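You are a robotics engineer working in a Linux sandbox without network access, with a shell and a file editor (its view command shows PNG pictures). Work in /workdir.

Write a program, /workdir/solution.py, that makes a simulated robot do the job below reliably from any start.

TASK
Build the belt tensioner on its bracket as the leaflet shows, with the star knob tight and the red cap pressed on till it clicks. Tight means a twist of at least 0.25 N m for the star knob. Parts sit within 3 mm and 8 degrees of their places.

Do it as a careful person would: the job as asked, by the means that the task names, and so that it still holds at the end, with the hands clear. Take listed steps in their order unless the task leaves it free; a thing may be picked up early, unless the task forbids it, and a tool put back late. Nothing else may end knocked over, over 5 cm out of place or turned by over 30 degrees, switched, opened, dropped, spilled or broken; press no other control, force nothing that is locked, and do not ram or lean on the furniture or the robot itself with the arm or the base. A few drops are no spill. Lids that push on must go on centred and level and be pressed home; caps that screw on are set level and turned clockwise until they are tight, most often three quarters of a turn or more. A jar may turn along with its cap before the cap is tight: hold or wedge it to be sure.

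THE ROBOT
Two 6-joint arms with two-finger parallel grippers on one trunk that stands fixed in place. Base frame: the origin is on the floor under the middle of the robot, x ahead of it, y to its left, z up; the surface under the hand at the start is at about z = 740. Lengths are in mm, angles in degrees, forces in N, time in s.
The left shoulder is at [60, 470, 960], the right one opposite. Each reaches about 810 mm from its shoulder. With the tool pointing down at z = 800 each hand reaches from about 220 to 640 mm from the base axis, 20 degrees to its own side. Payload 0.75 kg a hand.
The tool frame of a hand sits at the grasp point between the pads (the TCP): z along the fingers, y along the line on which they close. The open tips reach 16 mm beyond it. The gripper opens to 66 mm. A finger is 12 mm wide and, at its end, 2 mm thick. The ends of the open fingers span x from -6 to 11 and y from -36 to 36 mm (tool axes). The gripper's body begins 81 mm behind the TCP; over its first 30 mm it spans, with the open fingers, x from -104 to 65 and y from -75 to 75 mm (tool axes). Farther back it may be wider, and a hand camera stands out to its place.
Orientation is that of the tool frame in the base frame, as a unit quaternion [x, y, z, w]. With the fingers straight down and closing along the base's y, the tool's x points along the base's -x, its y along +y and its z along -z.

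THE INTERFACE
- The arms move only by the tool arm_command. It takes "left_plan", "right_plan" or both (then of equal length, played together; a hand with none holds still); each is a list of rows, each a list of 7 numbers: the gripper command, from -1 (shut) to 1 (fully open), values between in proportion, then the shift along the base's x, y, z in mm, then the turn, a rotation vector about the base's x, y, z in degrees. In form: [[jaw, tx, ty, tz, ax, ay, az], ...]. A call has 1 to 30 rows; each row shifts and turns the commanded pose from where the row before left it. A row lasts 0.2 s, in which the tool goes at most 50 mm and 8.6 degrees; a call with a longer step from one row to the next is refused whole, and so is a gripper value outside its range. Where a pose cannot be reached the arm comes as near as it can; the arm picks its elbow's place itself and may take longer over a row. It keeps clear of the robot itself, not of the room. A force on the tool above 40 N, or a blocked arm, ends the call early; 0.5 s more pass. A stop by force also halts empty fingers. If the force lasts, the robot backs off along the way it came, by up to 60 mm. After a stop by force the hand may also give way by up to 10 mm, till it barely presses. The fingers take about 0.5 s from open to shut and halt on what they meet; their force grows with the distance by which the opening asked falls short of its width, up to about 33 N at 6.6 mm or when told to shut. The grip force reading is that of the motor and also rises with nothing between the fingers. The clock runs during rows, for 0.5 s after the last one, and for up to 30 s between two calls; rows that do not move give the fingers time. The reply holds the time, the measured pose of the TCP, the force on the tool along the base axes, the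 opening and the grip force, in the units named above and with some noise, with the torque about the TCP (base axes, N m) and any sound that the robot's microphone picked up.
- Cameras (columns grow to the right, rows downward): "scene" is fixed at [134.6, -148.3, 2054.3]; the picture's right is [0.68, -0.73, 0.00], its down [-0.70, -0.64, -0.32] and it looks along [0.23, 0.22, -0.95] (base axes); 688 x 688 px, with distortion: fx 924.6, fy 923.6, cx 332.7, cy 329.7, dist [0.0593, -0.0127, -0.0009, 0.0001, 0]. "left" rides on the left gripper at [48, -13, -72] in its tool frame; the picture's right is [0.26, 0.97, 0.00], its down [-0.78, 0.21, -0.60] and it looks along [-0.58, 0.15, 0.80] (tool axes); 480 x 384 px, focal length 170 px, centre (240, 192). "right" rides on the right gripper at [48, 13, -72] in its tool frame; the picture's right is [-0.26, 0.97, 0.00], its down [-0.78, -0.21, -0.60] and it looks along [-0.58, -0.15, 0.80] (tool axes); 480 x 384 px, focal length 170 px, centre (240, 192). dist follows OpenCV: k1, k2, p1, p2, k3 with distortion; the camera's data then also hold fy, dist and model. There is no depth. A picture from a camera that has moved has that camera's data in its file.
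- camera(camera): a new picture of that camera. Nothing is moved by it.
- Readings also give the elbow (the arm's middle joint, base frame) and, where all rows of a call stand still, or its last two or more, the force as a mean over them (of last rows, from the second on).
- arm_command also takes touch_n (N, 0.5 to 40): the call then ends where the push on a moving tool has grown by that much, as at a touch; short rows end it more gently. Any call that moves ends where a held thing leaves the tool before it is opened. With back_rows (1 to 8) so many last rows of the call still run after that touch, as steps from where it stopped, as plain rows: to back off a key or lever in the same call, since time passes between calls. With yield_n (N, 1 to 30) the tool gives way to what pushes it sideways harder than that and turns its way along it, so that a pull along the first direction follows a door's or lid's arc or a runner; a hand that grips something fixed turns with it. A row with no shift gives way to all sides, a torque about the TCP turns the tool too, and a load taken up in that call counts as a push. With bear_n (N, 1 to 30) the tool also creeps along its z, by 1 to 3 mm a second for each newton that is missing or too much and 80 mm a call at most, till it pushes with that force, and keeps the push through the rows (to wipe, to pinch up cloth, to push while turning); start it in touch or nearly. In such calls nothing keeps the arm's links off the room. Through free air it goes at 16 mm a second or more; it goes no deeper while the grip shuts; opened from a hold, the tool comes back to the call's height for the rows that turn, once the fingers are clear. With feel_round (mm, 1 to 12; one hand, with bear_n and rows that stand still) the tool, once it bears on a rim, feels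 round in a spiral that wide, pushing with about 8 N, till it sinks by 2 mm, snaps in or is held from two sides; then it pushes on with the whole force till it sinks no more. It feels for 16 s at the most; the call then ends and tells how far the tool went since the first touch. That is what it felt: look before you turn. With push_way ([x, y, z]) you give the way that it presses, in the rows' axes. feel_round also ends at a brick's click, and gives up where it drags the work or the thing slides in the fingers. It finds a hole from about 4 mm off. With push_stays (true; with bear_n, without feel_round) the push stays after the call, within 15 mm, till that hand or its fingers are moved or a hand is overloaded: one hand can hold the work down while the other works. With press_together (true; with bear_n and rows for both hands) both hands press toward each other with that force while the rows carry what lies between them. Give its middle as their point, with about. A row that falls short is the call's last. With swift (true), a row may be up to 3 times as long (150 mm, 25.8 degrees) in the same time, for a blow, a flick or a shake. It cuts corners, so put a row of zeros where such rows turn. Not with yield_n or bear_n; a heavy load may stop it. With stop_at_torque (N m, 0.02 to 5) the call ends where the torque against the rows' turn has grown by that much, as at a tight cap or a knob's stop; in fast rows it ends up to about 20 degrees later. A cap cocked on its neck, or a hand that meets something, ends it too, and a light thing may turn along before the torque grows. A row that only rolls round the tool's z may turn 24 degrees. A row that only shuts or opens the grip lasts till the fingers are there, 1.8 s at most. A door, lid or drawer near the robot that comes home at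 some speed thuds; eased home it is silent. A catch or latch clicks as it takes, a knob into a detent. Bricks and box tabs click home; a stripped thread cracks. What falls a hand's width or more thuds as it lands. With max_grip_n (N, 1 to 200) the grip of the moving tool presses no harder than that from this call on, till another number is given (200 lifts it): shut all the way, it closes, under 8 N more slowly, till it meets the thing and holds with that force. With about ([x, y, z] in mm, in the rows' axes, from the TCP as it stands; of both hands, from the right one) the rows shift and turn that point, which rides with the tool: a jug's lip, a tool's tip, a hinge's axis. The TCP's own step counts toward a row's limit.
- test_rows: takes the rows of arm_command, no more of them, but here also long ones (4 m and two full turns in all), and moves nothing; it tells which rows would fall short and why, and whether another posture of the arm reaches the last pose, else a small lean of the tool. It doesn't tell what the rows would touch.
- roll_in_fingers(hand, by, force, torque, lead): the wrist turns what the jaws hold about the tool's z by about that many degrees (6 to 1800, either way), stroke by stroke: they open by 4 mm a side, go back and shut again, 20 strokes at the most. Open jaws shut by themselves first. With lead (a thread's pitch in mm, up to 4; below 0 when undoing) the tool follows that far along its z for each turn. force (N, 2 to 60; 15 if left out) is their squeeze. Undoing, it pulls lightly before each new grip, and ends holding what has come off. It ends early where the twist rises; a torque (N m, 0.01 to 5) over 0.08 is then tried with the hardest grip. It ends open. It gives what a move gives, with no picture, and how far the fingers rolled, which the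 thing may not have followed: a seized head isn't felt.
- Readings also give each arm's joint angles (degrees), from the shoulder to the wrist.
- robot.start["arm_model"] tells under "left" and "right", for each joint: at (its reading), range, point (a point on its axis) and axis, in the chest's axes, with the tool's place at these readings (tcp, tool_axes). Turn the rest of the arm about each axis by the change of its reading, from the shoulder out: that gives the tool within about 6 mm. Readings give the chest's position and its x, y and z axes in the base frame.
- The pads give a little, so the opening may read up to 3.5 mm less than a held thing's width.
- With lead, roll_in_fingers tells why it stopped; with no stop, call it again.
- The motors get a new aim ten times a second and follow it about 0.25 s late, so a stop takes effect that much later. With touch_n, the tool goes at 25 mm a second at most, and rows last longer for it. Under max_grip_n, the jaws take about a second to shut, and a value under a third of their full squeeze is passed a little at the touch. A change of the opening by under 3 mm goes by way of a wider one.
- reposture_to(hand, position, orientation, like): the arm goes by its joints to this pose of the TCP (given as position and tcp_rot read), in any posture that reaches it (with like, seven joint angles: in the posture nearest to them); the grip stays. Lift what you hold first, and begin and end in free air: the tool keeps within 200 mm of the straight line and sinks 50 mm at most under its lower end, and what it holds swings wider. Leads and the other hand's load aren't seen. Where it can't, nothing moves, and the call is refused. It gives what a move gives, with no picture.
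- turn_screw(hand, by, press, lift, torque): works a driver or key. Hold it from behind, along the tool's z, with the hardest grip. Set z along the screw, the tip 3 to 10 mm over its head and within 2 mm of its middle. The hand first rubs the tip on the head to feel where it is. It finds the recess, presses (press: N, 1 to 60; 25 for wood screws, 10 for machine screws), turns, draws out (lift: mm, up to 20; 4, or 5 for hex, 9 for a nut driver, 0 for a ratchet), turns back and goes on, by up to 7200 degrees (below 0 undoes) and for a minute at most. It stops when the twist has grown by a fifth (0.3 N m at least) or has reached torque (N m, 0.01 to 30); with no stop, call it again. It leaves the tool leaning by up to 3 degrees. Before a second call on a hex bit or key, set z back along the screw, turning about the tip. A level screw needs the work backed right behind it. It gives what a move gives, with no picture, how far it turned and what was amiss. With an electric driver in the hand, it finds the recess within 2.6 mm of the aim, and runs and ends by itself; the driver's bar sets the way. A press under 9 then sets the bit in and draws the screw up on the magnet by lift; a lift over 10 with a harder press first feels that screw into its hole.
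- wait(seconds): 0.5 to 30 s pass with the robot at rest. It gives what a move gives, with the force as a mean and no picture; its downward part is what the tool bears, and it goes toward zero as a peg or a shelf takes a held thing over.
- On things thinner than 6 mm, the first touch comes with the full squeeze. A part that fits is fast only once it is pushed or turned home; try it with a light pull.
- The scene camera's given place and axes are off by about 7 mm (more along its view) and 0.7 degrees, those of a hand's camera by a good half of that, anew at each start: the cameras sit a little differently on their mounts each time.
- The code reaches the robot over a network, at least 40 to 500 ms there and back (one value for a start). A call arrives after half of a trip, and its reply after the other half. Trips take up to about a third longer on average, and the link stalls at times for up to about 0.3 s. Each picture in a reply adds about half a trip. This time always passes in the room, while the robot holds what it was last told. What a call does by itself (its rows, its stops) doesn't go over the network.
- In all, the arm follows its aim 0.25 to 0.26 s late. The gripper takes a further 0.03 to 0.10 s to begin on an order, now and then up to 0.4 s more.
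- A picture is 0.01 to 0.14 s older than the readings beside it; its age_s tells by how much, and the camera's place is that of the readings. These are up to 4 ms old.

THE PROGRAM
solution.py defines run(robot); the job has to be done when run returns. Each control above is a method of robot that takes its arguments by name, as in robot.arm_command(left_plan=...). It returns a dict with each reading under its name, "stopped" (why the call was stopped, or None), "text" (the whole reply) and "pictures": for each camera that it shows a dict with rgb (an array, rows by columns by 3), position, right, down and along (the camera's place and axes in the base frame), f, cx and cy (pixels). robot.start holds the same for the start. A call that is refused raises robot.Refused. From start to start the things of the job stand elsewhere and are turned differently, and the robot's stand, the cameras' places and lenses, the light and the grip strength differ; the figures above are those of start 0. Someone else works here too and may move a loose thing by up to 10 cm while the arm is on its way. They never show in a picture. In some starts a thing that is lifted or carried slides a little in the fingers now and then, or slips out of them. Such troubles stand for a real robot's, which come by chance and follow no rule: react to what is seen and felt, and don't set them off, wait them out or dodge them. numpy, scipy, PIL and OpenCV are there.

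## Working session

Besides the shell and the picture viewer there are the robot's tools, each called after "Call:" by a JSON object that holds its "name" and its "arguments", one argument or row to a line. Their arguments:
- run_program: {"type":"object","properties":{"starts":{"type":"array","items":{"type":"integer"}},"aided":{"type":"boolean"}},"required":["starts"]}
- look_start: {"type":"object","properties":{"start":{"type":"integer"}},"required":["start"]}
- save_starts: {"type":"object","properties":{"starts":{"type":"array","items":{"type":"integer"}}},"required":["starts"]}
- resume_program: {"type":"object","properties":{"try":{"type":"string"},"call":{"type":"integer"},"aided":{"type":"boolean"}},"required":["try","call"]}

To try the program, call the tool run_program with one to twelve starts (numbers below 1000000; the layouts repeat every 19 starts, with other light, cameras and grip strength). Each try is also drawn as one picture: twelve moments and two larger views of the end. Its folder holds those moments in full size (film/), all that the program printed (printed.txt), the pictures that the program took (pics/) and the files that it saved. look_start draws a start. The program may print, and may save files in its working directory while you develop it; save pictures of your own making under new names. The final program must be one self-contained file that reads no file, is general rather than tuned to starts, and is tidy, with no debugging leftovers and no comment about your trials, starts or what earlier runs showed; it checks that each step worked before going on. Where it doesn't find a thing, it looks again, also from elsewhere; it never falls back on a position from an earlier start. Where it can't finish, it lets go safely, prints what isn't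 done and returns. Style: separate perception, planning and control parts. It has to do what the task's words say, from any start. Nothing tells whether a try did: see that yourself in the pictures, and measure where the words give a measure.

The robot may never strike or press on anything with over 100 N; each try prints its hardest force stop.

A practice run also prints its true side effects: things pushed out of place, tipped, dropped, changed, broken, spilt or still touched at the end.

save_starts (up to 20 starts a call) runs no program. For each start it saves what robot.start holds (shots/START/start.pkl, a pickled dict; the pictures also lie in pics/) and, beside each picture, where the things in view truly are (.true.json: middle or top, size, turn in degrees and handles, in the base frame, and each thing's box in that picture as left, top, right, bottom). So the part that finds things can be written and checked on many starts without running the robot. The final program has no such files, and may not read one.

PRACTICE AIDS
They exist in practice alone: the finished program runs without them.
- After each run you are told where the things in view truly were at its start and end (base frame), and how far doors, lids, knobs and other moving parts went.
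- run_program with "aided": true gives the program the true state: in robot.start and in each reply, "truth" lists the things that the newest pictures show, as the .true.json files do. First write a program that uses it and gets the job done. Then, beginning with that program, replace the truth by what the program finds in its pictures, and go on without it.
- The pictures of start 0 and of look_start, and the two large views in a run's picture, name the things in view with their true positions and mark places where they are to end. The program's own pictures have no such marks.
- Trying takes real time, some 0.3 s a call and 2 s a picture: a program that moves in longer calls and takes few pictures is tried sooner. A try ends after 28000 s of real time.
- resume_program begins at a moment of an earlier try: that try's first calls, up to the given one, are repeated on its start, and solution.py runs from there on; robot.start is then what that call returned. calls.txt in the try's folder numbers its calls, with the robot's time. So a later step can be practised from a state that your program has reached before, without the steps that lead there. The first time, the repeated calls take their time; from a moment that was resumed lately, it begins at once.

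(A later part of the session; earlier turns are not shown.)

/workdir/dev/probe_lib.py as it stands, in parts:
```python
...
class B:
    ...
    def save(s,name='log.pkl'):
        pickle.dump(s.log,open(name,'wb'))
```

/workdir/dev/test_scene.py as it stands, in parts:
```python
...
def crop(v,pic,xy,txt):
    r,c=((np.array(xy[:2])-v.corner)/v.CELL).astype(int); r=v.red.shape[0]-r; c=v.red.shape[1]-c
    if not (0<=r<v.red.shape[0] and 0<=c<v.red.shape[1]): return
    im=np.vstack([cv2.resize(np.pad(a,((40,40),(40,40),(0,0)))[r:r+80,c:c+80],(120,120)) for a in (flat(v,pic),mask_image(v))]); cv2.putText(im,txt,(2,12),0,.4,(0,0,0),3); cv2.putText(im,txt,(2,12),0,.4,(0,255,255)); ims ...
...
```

```bash
cd /workdir && md5sum solution.py dev/final_v3.py && wc -l solution.py && ls runs | tail -15 && ls runs/053_start3020
```

```text
b5070c340a91d279cc30a67bde9cbc0c  solution.py
b5070c340a91d279cc30a67bde9cbc0c  dev/final_v3.py
2045 solution.py
051_start3011
052_start3005
052_start3008
053_start3012
053_start3013
053_start3014
053_start3015
053_start3016
053_start3017
053_start3018
053_start3019
053_start3020
053_start3021
053_start3022
053_start3027
calls.txt
film
film.png
pics
printed.txt
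solution.py
```

View /workdir/runs/053_start3020/film.png

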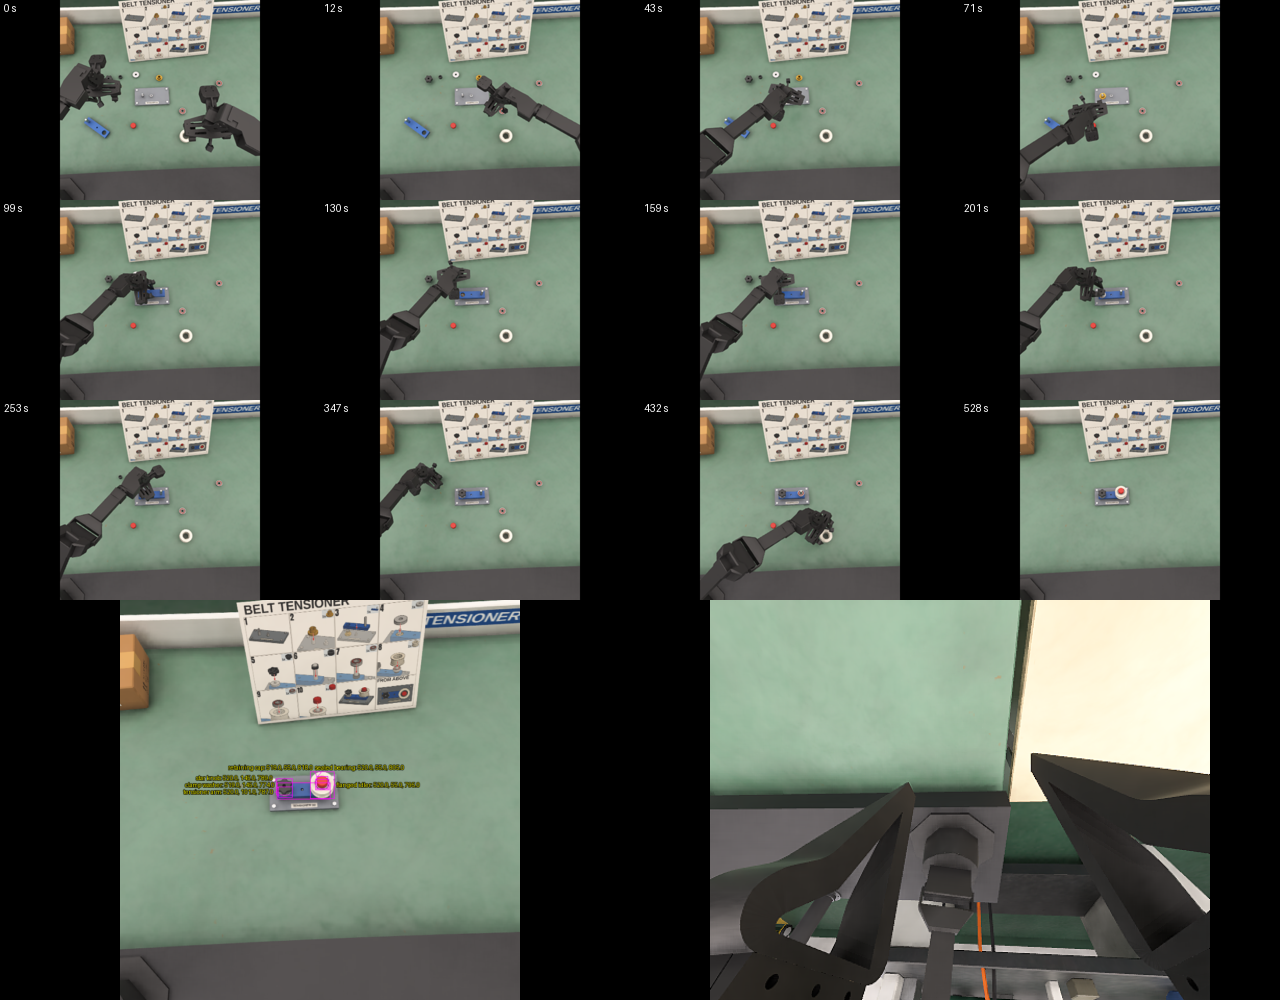

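```bash
cd /workdir && cat runs/053_start3020/printed.txt && python3 dev/lint.py; sed -n 1,260p solution.py
```

```text
Trouble: the clamp washer has slipped out of the fingers.
The tensioner is built: the knob took 0.49 N m and the cap clicked.
once: []
undefined: set()
washer_edges {'eye'}
bearing_edges {'eye'}
idler_edges {'eye'}
lifted_cap_edges {'eye'}
[]
"""Builds the belt tensioner on its bracket, in the order of the leaflet.

Perception finds the parts by colour and measures them by fitting their edges. Each hand
calibrates its joints and its camera on the bracket and on its own fingers.
Planning chooses the hand, the lean of the tool and paths that clear everything on the bench.
Control moves the soft, sticky arms and keeps track of where they have really got to.
The job picks, aligns, seats and checks each part, tightens the knob and presses the cap home.
"""

import collections
import contextlib
import functools
import itertools
import math
import re
from dataclasses import dataclass, replace

import cv2
import numpy as np
from scipy import linalg, ndimage
from scipy.spatial.transform import Rotation


# =====================================================================================
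# Geometry helpers (lengths in mm, angles in degrees, poses as 4 x 4 matrices)
# =====================================================================================

UP = np.array([0.0, 0.0, 1.0])


def turn(vector):
    return Rotation.from_rotvec(vector, degrees=True).as_matrix()


def turn_vector(matrix):
    return Rotation.from_matrix(matrix[:3, :3]).as_rotvec(degrees=True)


def rot_y(angle):
    c, s = math.cos(math.radians(angle)), math.sin(math.radians(angle))
    return np.array([[c, 0.0, s], [0.0, 1.0, 0.0], [-s, 0.0, c]])


def rot_z(angle):
    c, s = math.cos(math.radians(angle)), math.sin(math.radians(angle))
    return np.array([[c, -s, 0.0], [s, c, 0.0], [0.0, 0.0, 1.0]])


def pose(position=(0, 0, 0), rotation=None):
    result = np.eye(4)
    result[:3, 3] = position
    if rotation is not None:
        result[:3, :3] = rotation
    return result


def inverse(frame):
    return pose(-frame[:3, :3].T @ frame[:3, 3], frame[:3, :3].T)


def apply(frame, points):
    return np.asarray(points, float) @ frame[:3, :3].T + frame[:3, 3]


def shifted(frame, shift):
    return pose(frame[:3, 3] + shift, frame[:3, :3])


def nudged(frame, step, pivot=None):
    """The frame shifted by step[:3] and turned by step[3:6] about the pivot, in outer axes."""
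    pivot = frame[:3, 3] if pivot is None else pivot
    rotation = turn(step[3:6])
    return pose(pivot + step[:3] + rotation @ (frame[:3, 3] - pivot), rotation @ frame[:3, :3])


def difference(frame, other):
    """The step that nudges other onto frame."""
    return np.r_[frame[:3, 3] - other[:3, 3], turn_vector(frame[:3, :3] @ other[:3, :3].T)]


def length(vector):
    return float(np.linalg.norm(vector))


def apart(point, other):
    """The distance between two points as seen from above."""
    return length(np.subtract(point[:2], other[:2]))


def heading(vector):
    return math.degrees(math.atan2(vector[1], vector[0]))


def wrapped(angle, period=360.0):
    return (angle + period / 2) % period - period / 2


def levelled(frame, z):
    """The frame set upright at the height z."""
    return pose((frame[0, 3], frame[1, 3], z), rot_z(heading(frame[:3, 0])))


def cheapest(options):
    """The choice from pairs of a cost and a choice, or None if there is none at a finite cost."""
    cost, choice = min(options, key=lambda option: option[0], default=(math.inf, None))
    return choice if cost < math.inf else None


# =====================================================================================
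# The things of the job
# =====================================================================================

BENCH = 740.0
WORK_AREA = (190.0, 810.0, -620.0, 640.0)  # x from, x to, y from, y to
WORK_MIDDLE = np.array([np.mean(WORK_AREA[:2]), np.mean(WORK_AREA[2:]), BENCH])
LEAFLET_WIDTH, CARTON_WIDTH, CARTON_HEIGHT = 400.0, 150.0, 130.0

# The bracket's frame lies on the bench under the stud, with y away from the pin.
PLATE_X, PLATE_Y, PLATE_TOP = (-45.0, 45.0), (-130.0, 40.0), 10.0
PLATE_MIDDLE = np.array([0.0, np.mean(PLATE_Y), 0.0])
LABEL_X, LABEL_Y = (-40.7, -29.35), (-77.2, -12.85)
STUD_TOP, PIN_TOP, COLLAR_TOP, AXLE_TOP = 43.8, 24.0, 15.5, 78.5
POST_RADIUS, THREAD_PITCH = 6.0, 1.25

# The tensioner arm's frame lies under its pivot hole, with x toward the axle.
ARM_X, ARM_THICKNESS, ARM_YAW = (-19.0, 108.0), 13.6, -90.0
PIN_AT, AXLE_AT = 42.0, 90.0


@dataclass(frozen=True)
class Handle:
    """Where the fingers take a part."""
    width: float
    floor: float  # how far the fingertips stay above the part's foot
    depth: float = 3.2  # how far up the fingers the middle of the grip lies
    at: float = 0.0  # its place along the part's x
    yaw_step: int = 12  # the turn from one way of taking it to the next
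    toll: float = 0.0  # how much worse it is than the best handle
    play: float = 18.0  # how much wider the fingers open

    @property
    def opening(self):
        return min(FULL_GAP, self.width + self.play)

    def sparing(self):
        """The same hold with the very tips and with little play, for want of reach or of room."""
        return replace(self, floor=self.floor + 2.0, depth=1.0, play=10.0, toll=self.toll + 3.0,
                       yaw_step=self.yaw_step // 3)


@dataclass(frozen=True)
class Kind:
    """A kind of part. Its frame lies in the middle of its foot."""
    name: str
    radius: float
    height: float
    handle: Handle
    round: bool = True


BUSH = Kind("flanged bush", 16.0, 19.0, Handle(19.0, 8.0))
ARM = Kind("tensioner arm", 17.0, ARM_THICKNESS, Handle(34.0, 0.0, 4.5, 54.0, 180), False)
WASHER = Kind("clamp washer", 17.0, 8.0, Handle(34.0, 0.0))
KNOB = Kind("star knob", 19.0, 23.0, Handle(36.0, 10.0, 5.0, 0.0, 30), False)
SPACER = Kind("axle spacer", 9.5, 10.0, Handle(19.0, 0.0))
BEARING = Kind("sealed bearing", 16.0, 10.0, Handle(32.0, 1.2))
IDLER = Kind("flanged idler", 28.0, 30.0, Handle(56.0, 17.5, 10.0))
CAP = Kind("retaining cap", 13.0, 15.0, Handle(26.0, 3.5))
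BAR_HANDLES = [ARM.handle, replace(ARM.handle, at=38.0, toll=0.8), replace(ARM.handle, at=22.0, toll=2.0),
               replace(ARM.handle, at=8.0, toll=4.0), replace(ARM.handle, at=AXLE_AT, toll=6.0)]
AXLE_HANDLE = Handle(2 * POST_RADIUS, 28.0, 7.0, AXLE_AT, toll=3.0)
KNOB_FALLEN = pose((0.0, 9.0, 7.5), turn((52.0, 0.0, 0.0)))  # resting on the rims of its hub and its star
KNOB_SPINS = (-15, 0, 15, 30)  # spread over one of its six lobes


@dataclass(frozen=True)
class Step:
    """A part goes down a post; the heights are those of its foot over the bench."""
    kind: Kind
    entry: float
    seat: float
    fall: float = 0.0  # the last stretch, where the fingers cannot follow it

    @property
    def on_axle(self):
        return self.entry == AXLE_TOP


STEPS = (Step(BUSH, STUD_TOP, 10.0), Step(ARM, STUD_TOP, COLLAR_TOP), Step(WASHER, STUD_TOP, 29.5),
         Step(KNOB, STUD_TOP, 37.5), Step(SPACER, AXLE_TOP, 29.5), Step(BEARING, AXLE_TOP, 39.5),
         Step(IDLER, AXLE_TOP, 39.5), Step(BEARING, AXLE_TOP, 59.5, 9.0), Step(CAP, AXLE_TOP, 69.5))


@dataclass(eq=False)
class Part:
    kind: Kind
    frame: np.ndarray

    @property
    def position(self):
        return self.frame[:3, 3]

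    @property
    def middle(self):
        return apply(self.frame, (self.kind.handle.at, 0.0, self.kind.height / 2))

    @property
    def axis(self):
        return self.frame[:3, 2]

    @property
    def upright(self):
        return self.axis[2] > 0.9

    def look_alikes(self):
        """The other ways in which the part may lie and still make much the same patch of colour."""
        if self.kind is ARM:
            return [Part(ARM, self.frame @ pose((sum(ARM_X), 0.0, 0.0), rot_z(180.0)))]
        spot = np.r_[self.middle[:2], BENCH]
        return [Part(KNOB, pose(spot, rot_z(yaw)) @ KNOB_FALLEN) for yaw in range(0, 360, 15) if self.kind is KNOB]

    def cylinders(self):
        """Cylinders (x, y, radius, top) in the part's frame that together enclose it."""
        if self.kind is not ARM:
            return [(0.0, 0.0, self.kind.radius, self.kind.height)]
        bar = [(x, 0.0, 20.0, ARM_THICKNESS) for x in np.linspace(-6.0, 95.0, 6)]
        return bar + [(AXLE_AT, 0.0, POST_RADIUS, AXLE_TOP - COLLAR_TOP)]

    def hulls(self):
        """One set of points in the base frame for each of the enclosing cylinders."""
        return [apply(self.frame, cylinder_points(*cylinder)) for cylinder in self.cylinders()]


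def cylinder_points(x, y, radius, top, count=12):
    angles = np.linspace(0.0, 2 * math.pi, count, endpoint=False)
    ring = np.c_[x + radius * np.cos(angles), y + radius * np.sin(angles), np.zeros(count)]
    return np.vstack([ring, ring + top * UP])


def hulls_of(parts):
    return [hull for part in parts for hull in part.hulls()]


# =====================================================================================
# The robot's build
# =====================================================================================

UPPER_ARM, FOREARM, TOOL_LENGTH = np.array([59.55, 0.0, 300.0]), 300.0, 199.7
FULL_GAP, TIP_WIDTH = 66.0, 9.5
PINCH = np.array([2.6, 0.0, 15.4])  # where the fingertips meet, in the tool frame

# Sections through a finger: z, x from, x to, inner and outer face beyond half the gap.
FINGER = np.array([(15.5, -2.0, 7.5, 0.0, 2.5), (8.0, -5.0, 9.5, 0.7, 6.0),
                   (0.0, -8.0, 11.0, 1.5, 9.5), (-12.0, -12.0, 14.0, 2.6, 15.0),
                   (-26.0, -17.0, 17.0, 4.0, 22.0), (-42.0, -23.0, 21.0, 5.5, 30.0),
                   (-58.0, -28.0, 33.0, 5.0, 38.0), (-81.0, -28.0, 28.0, 0.0, 38.0)])
# Boxes (x, y and z spans) round the gripper's body, the hand camera and the block opposite.
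HAND_BOXES = (((-38, 38), (-75, 75), (-110, -81)), ((38, 65), (-25, 25), (-90, -66)),
              ((-122, -60), (-25, 25), (-145, -100)))
PLATFORM_FRONT, PLATFORM_TOP = 160.0, 815.0  # the robot's own base
```

Call:
{"name": "run_program", "arguments": {
  "starts": [3023,3024,3025,3026,3028,3029,3030]
}}

```text
start 3023: the program ran to its end; ended at 549 s after 285 calls; force stops 0; side effects: none; picture: runs/054_start3023/film.png
truly, at the start (base frame, mm): flanged bush middle [552.0, 210.0, 750.0], turned 112.0 degrees; tensioner arm middle [314.0, 172.0, 771.0], turned -37.0 degrees; clamp washer middle [371.0, 42.0, 744.0], turned -58.0 degrees; axle spacer middle [676.0, -377.0, 745.0], turned -65.0 degrees; sealed bearing middle [706.0, 253.0, 745.0], turned -31.0 degrees; flanged idler middle [588.0, -218.0, 755.0], turned 9.0 degrees; sealed bearing middle [588.0, -290.0, 745.0], turned 142.0 degrees; star knob middle [508.0, 511.0, 752.0], turned 52.0 degrees; retaining cap middle [481.0, 70.0, 747.0], turned 145.0 degrees
truly, at the end (base frame, mm): tensioner arm middle [570.0, 51.0, 787.0], turned -90.0 degrees; clamp washer middle [570.0, 95.0, 774.0], turned -33.0 degrees; sealed bearing middle [570.0, 5.0, 805.0], turned -48.0 degrees; flanged idler middle [570.0, 5.0, 795.0], turned 49.0 degrees; star knob middle [570.0, 95.0, 789.0], turned -95.0 degrees; retaining cap middle [570.0, 5.0, 818.0], turned 121.0 degrees
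The tensioner is built: the knob took 0.33 N m and the cap clicked.

start 3024: the program ran to its end; ended at 667 s after 336 calls; force stops 0; side effects: none; picture: runs/054_start3024/film.png
truly, at the start (base frame, mm): flanged bush middle [539.0, 253.0, 750.0], turned 109.0 degrees; tensioner arm middle [300.0, 23.0, 771.0], turned -75.0 degrees; clamp washer middle [648.0, 330.0, 744.0], turned 171.0 degrees; axle spacer middle [615.0, 17.0, 745.0], turned 33.0 degrees; sealed bearing middle [389.0, -413.0, 745.0], turned 61.0 degrees; flanged idler middle [498.0, -267.0, 755.0], turned 161.0 degrees; sealed bearing middle [268.0, -195.0, 745.0], turned -43.0 degrees; star knob middle [421.0, 20.0, 752.0], turned -79.0 degrees; retaining cap middle [357.0, -211.0, 747.0], turned 32.0 degrees
truly, at the end (base frame, mm): flanged bush middle [520.0, -5.0, 760.0], turned 103.0 degrees; tensioner arm middle [520.0, -49.0, 787.0], turned -89.0 degrees; clamp washer middle [520.0, -6.0, 774.0], turned 125.0 degrees; axle spacer middle [521.0, -94.0, 775.0], turned -47.0 degrees; sealed bearing middle [521.0, -94.0, 805.0], turned 127.0 degrees; flanged idler middle [521.0, -94.0, 795.0], turned -168.0 degrees; star knob middle [520.0, -5.0, 789.0], turned -162.0 degrees; retaining cap middle [521.0, -94.0, 818.0], turned 62.0 degrees
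Trouble: the tensioner arm has slipped out of the fingers.
The tensioner is built: the knob took 0.43 N m and the cap clicked.

start 3025: the program ran to its end; ended at 565 s after 294 calls; force stops 0; side effects: none; picture: runs/054_start3025/film.png
truly, at the start (base frame, mm): flanged bush middle [303.0, 228.0, 750.0], turned -19.0 degrees; tensioner arm middle [472.0, 72.0, 771.0], turned -133.0 degrees; clamp washer middle [610.0, 310.0, 744.0], turned 77.0 degrees; axle spacer middle [385.0, -104.0, 745.0], turned 165.0 degrees; sealed bearing middle [584.0, -275.0, 745.0], turned -41.0 degrees; flanged idler middle [729.0, -351.0, 755.0], turned -129.0 degrees; sealed bearing middle [372.0, -194.0, 745.0], turned 35.0 degrees; star knob middle [459.0, 203.0, 752.0], turned -65.0 degrees; retaining cap middle [666.0, -171.0, 747.0], turned -81.0 degrees
truly, at the end (base frame, mm): tensioner arm middle [521.0, -49.0, 787.0], turned -89.0 degrees; clamp washer middle [520.0, -5.0, 774.0], turned 33.0 degrees; sealed bearing middle [522.0, -94.0, 805.0], turned -10.0 degrees; flanged idler middle [522.0, -94.0, 795.0], turned -84.0 degrees; sealed bearing middle [522.0, -94.0, 785.0], turned 59.0 degrees; star knob middle [520.0, -5.0, 789.0], turned -162.0 degrees; retaining cap middle [521.0, -94.0, 818.0], turned -51.0 degrees
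The tensioner is built: the knob took 0.41 N m and the cap clicked.

start 3026: the program ran to its end; ended at 502 s after 260 calls; force stops 0; side effects: none; picture: runs/054_start3026/film.png
truly, at the start (base frame, mm): flanged bush middle [688.0, 314.0, 750.0], turned -124.0 degrees; tensioner arm middle [382.0, 380.0, 771.0], turned 73.0 degrees; clamp washer middle [471.0, 231.0, 744.0], turned -52.0 degrees; axle spacer middle [549.0, 187.0, 745.0], turned -106.0 degrees; sealed bearing middle [534.0, -163.0, 745.0], turned 146.0 degrees; flanged idler middle [611.0, -96.0, 755.0], turned 64.0 degrees; sealed bearing middle [447.0, -253.0, 745.0], turned 129.0 degrees; star knob middle [574.0, 253.0, 752.0], turned 70.0 degrees; retaining cap middle [429.0, 78.0, 747.0], turned -59.0 degrees
truly, at the end (base frame, mm): tensioner arm middle [520.0, 51.0, 787.0], turned -90.0 degrees; clamp washer middle [520.0, 95.0, 774.0], turned -80.0 degrees; axle spacer middle [521.0, 5.0, 775.0], turned -109.0 degrees; sealed bearing middle [521.0, 6.0, 805.0], turned 149.0 degrees; flanged idler middle [521.0, 6.0, 795.0], turned 80.0 degrees; star knob middle [520.0, 95.0, 789.0], turned -16.0 degrees; retaining cap middle [521.0, 5.0, 818.0], turned -65.0 degrees
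The tensioner is built: the knob took 0.44 N m and the cap clicked.

start 3028: the program ran to its end; ended at 506 s after 289 calls; force stops 0; side effects: none; picture: runs/054_start3028/film.png
truly, at the start (base frame, mm): flanged bush middle [488.0, 267.0, 750.0], turned -28.0 degrees; tensioner arm middle [518.0, 45.0, 771.0], turned 163.0 degrees; clamp washer middle [646.0, -212.0, 744.0], turned 32.0 degrees; axle spacer middle [610.0, -107.0, 745.0], turned 91.0 degrees; sealed bearing middle [433.0, -288.0, 745.0], turned 179.0 degrees; flanged idler middle [473.0, -396.0, 755.0], turned 103.0 degrees; sealed bearing middle [415.0, -138.0, 745.0], turned -42.0 degrees; star knob middle [283.0, 39.0, 752.0], turned 35.0 degrees; retaining cap middle [585.0, -321.0, 747.0], turned 45.0 degrees; leaflet middle [820.0, -111.0, 873.0], turned -88.0 degrees
truly, at the end (base frame, mm): flanged bush middle [520.0, -105.0, 760.0], turned -56.0 degrees; tensioner arm middle [520.0, -149.0, 787.0], turned -90.0 degrees; clamp washer middle [520.0, -105.0, 774.0], turned 49.0 degrees; sealed bearing middle [521.0, -195.0, 805.0], turned -159.0 degrees; flanged idler middle [521.0, -195.0, 795.0], turned 142.0 degrees; sealed bearing middle [521.0, -195.0, 785.0], turned -47.0 degrees; star knob middle [520.0, -105.0, 789.0], turned -78.0 degrees; retaining cap middle [521.0, -195.0, 818.0], turned 72.0 degrees
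The tensioner is built: the knob took 0.46 N m and the cap clicked.

start 3029: the program ran to its end; ended at 521 s after 260 calls; force stops 0; side effects: none; picture: runs/054_start3029/film.png
truly, at the start (base frame, mm): flanged bush middle [349.0, 165.0, 750.0], turned 68.0 degrees; tensioner arm middle [577.0, 307.0, 771.0], turned -154.0 degrees; clamp washer middle [583.0, 215.0, 744.0], turned 73.0 degrees; axle spacer middle [628.0, -65.0, 745.0], turned 30.0 degrees; sealed bearing middle [405.0, 186.0, 745.0], turned 4.0 degrees; flanged idler middle [527.0, -139.0, 755.0], turned 0.0 degrees; sealed bearing middle [442.0, -145.0, 745.0], turned 59.0 degrees; star knob middle [435.0, -53.0, 752.0], turned 85.0 degrees; retaining cap middle [513.0, 195.0, 747.0], turned 142.0 degrees
truly, at the end (base frame, mm): tensioner arm middle [521.0, 51.0, 787.0], turned -90.0 degrees; clamp washer middle [520.0, 95.0, 774.0], turned 55.0 degrees; flanged idler middle [521.0, 6.0, 795.0], turned 16.0 degrees; sealed bearing middle [521.0, 5.0, 805.0], turned 47.0 degrees; star knob middle [520.0, 95.0, 789.0], turned 68.0 degrees; retaining cap middle [521.0, 6.0, 818.0], turned 114.0 degrees
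The tensioner is built: the knob took 0.38 N m and the cap clicked.

start 3030: the program ran to its end; ended at 620 s after 307 calls; force stops 0; side effects: none; picture: runs/054_start3030/film.png
truly, at the start (base frame, mm): flanged bush middle [578.0, 124.0, 750.0], turned 70.0 degrees; tensioner arm middle [429.0, 374.0, 771.0], turned 167.0 degrees; clamp washer middle [413.0, 237.0, 744.0], turned -55.0 degrees; axle spacer middle [350.0, -123.0, 745.0], turned 71.0 degrees; sealed bearing middle [538.0, -192.0, 745.0], turned 30.0 degrees; flanged idler middle [639.0, -41.0, 755.0], turned 32.0 degrees; sealed bearing middle [586.0, -249.0, 745.0], turned 1.0 degrees; star knob middle [434.0, 120.0, 752.0], turned 70.0 degrees; retaining cap middle [434.0, -257.0, 747.0], turned -6.0 degrees
truly, at the end (base frame, mm): tensioner arm middle [520.0, -49.0, 787.0], turned -90.0 degrees; clamp washer middle [520.0, -5.0, 774.0], turned -36.0 degrees; axle spacer middle [520.0, -95.0, 775.0], turned 35.0 degrees; sealed bearing middle [520.0, -95.0, 785.0], turned 36.0 degrees; flanged idler middle [520.0, -95.0, 795.0], turned 76.0 degrees; sealed bearing middle [520.0, -94.0, 805.0], turned 21.0 degrees; star knob middle [520.0, -5.0, 789.0], turned -11.0 degrees; retaining cap middle [520.0, -95.0, 818.0], turned -21.0 degrees
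The tensioner is built: the knob took 0.43 N m and the cap clicked.
```

```bash
cd /workdir && python3 - <<'E'
from PIL import Image
ims=[]
for s in (3023,3024,3025,3026,3028,3029,3030):
    im=Image.open(f'runs/054_start{s}/film.png').convert('RGB')
    ims.append(im.crop((120,600,520,1000)))
W=Image.new('RGB',(1600,800))
for i,im in enumerate(ims): W.paste(im,((i%4)*400,(i//4)*400))
W.save('dev/end_054.png')
E
md5sum solution.py runs/054_start3024/solution.py; grep -il thud runs/053_*/calls.txt runs/054_*/calls.txt; sed -n 1,8p runs/054_start3024/calls.txt | cut -c1-200; cat runs/053_*/printed.txt runs/054_*/printed.txt
```

```text
b5070c340a91d279cc30a67bde9cbc0c  solution.py
b5070c340a91d279cc30a67bde9cbc0c  runs/054_start3024/solution.py
1 0.1 s camera
2 3.1 s arm_command
3 5.4 s arm_command
4 5.5 s camera
5 10.1 s arm_command
6 10.2 s camera
7 14.4 s arm_command
8 14.4 s camera
The tensioner is built: the knob took 0.74 N m and the cap clicked.
The tensioner is built: the knob took 0.35 N m and the cap clicked.
The tensioner is built: the knob took 0.64 N m and the cap clicked.
The tensioner is built: the knob took 0.66 N m and the cap clicked.
The tensioner is built: the knob took 0.39 N m and the cap clicked.
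The tensioner is built: the knob took 0.58 N m and the cap clicked.
The tensioner is built: the knob took 0.60 N m and the cap clicked.
The tensioner is built: the knob took 0.63 N m and the cap clicked.
Trouble: the clamp washer has slipped out of the fingers.
The tensioner is built: the knob took 0.49 N m and the cap clicked.
The tensioner is built: the knob took 0.32 N m and the cap clicked.
The tensioner is built: the knob took 0.38 N m and the cap clicked.
The tensioner is built: the knob took 0.38 N m and the cap clicked.
The tensioner is built: the knob took 0.33 N m and the cap clicked.
Trouble: the tensioner arm has slipped out of the fingers.
The tensioner is built: the knob took 0.43 N m and the cap clicked.
The tensioner is built: the knob took 0.41 N m and the cap clicked.
The tensioner is built: the knob took 0.44 N m and the cap clicked.
The tensioner is built: the knob took 0.46 N m and the cap clicked.
The tensioner is built: the knob took 0.38 N m and the cap clicked.
The tensioner is built: the knob took 0.43 N m and the cap clicked.
```

View /workdir/runs/054_start3024/film.png

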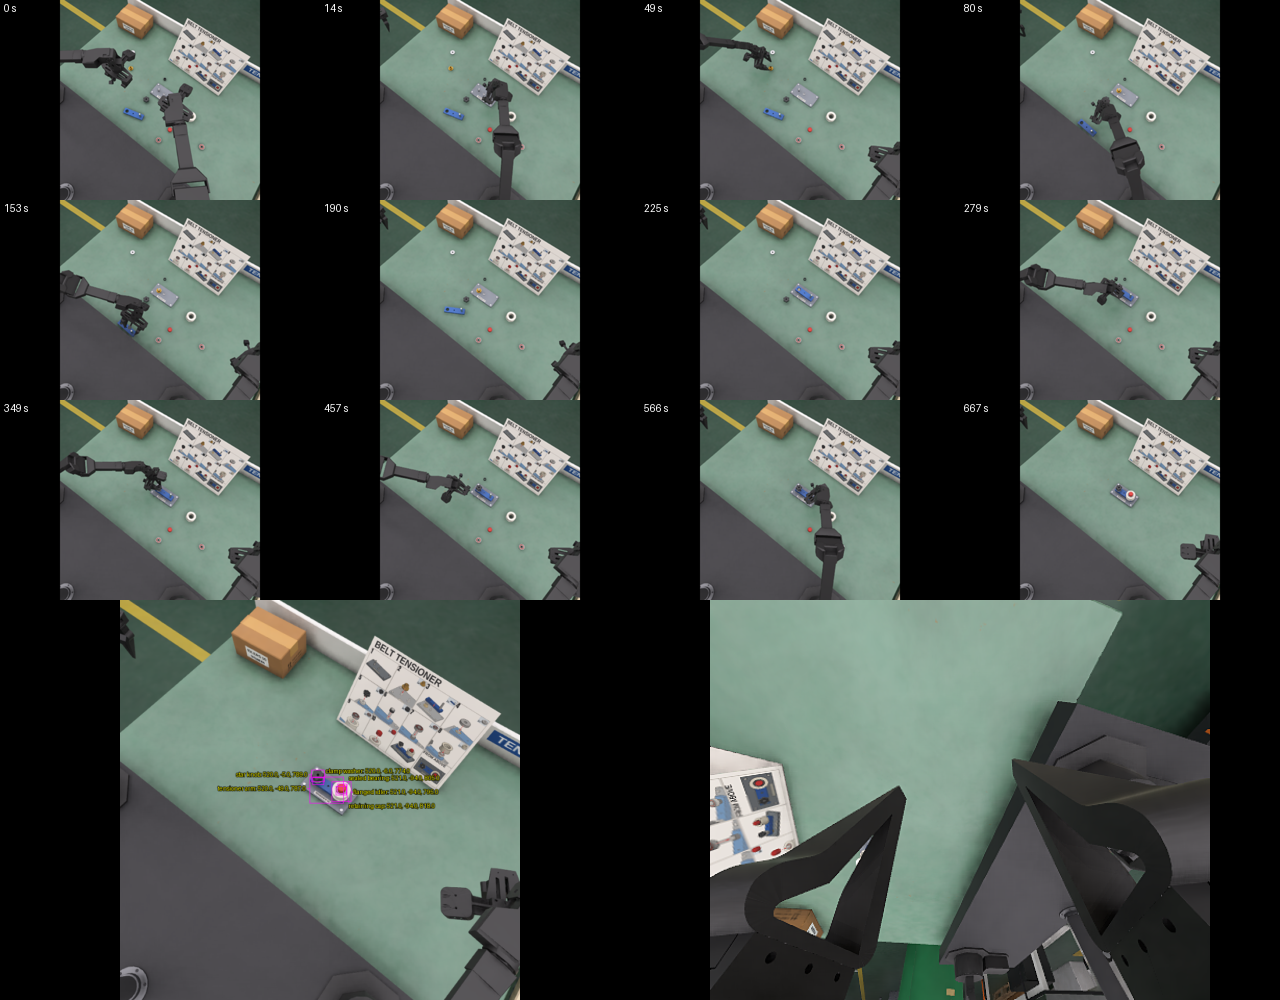

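View /workdir/dev/end_054.png

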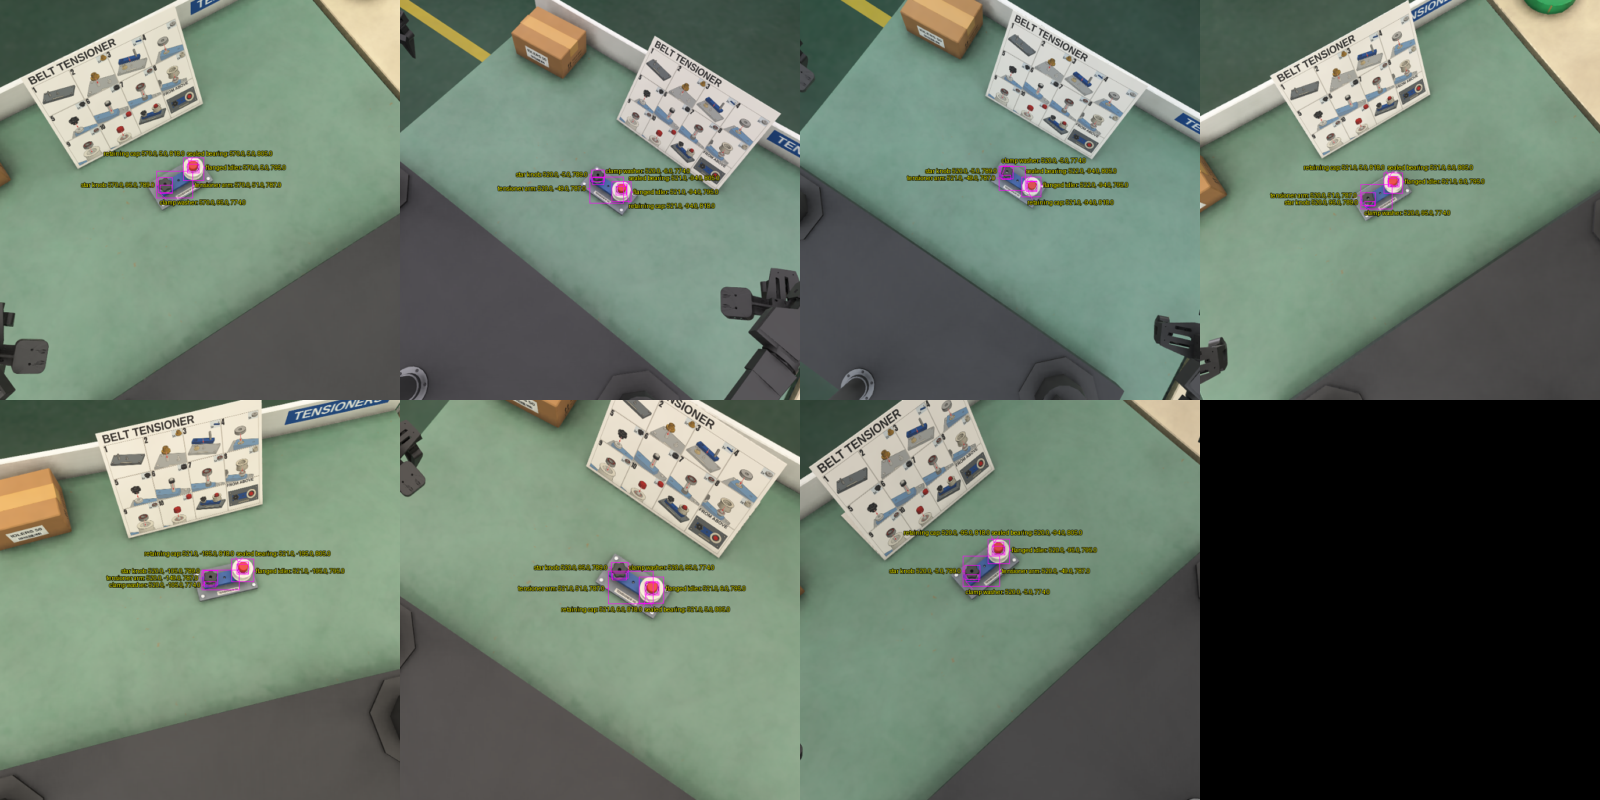

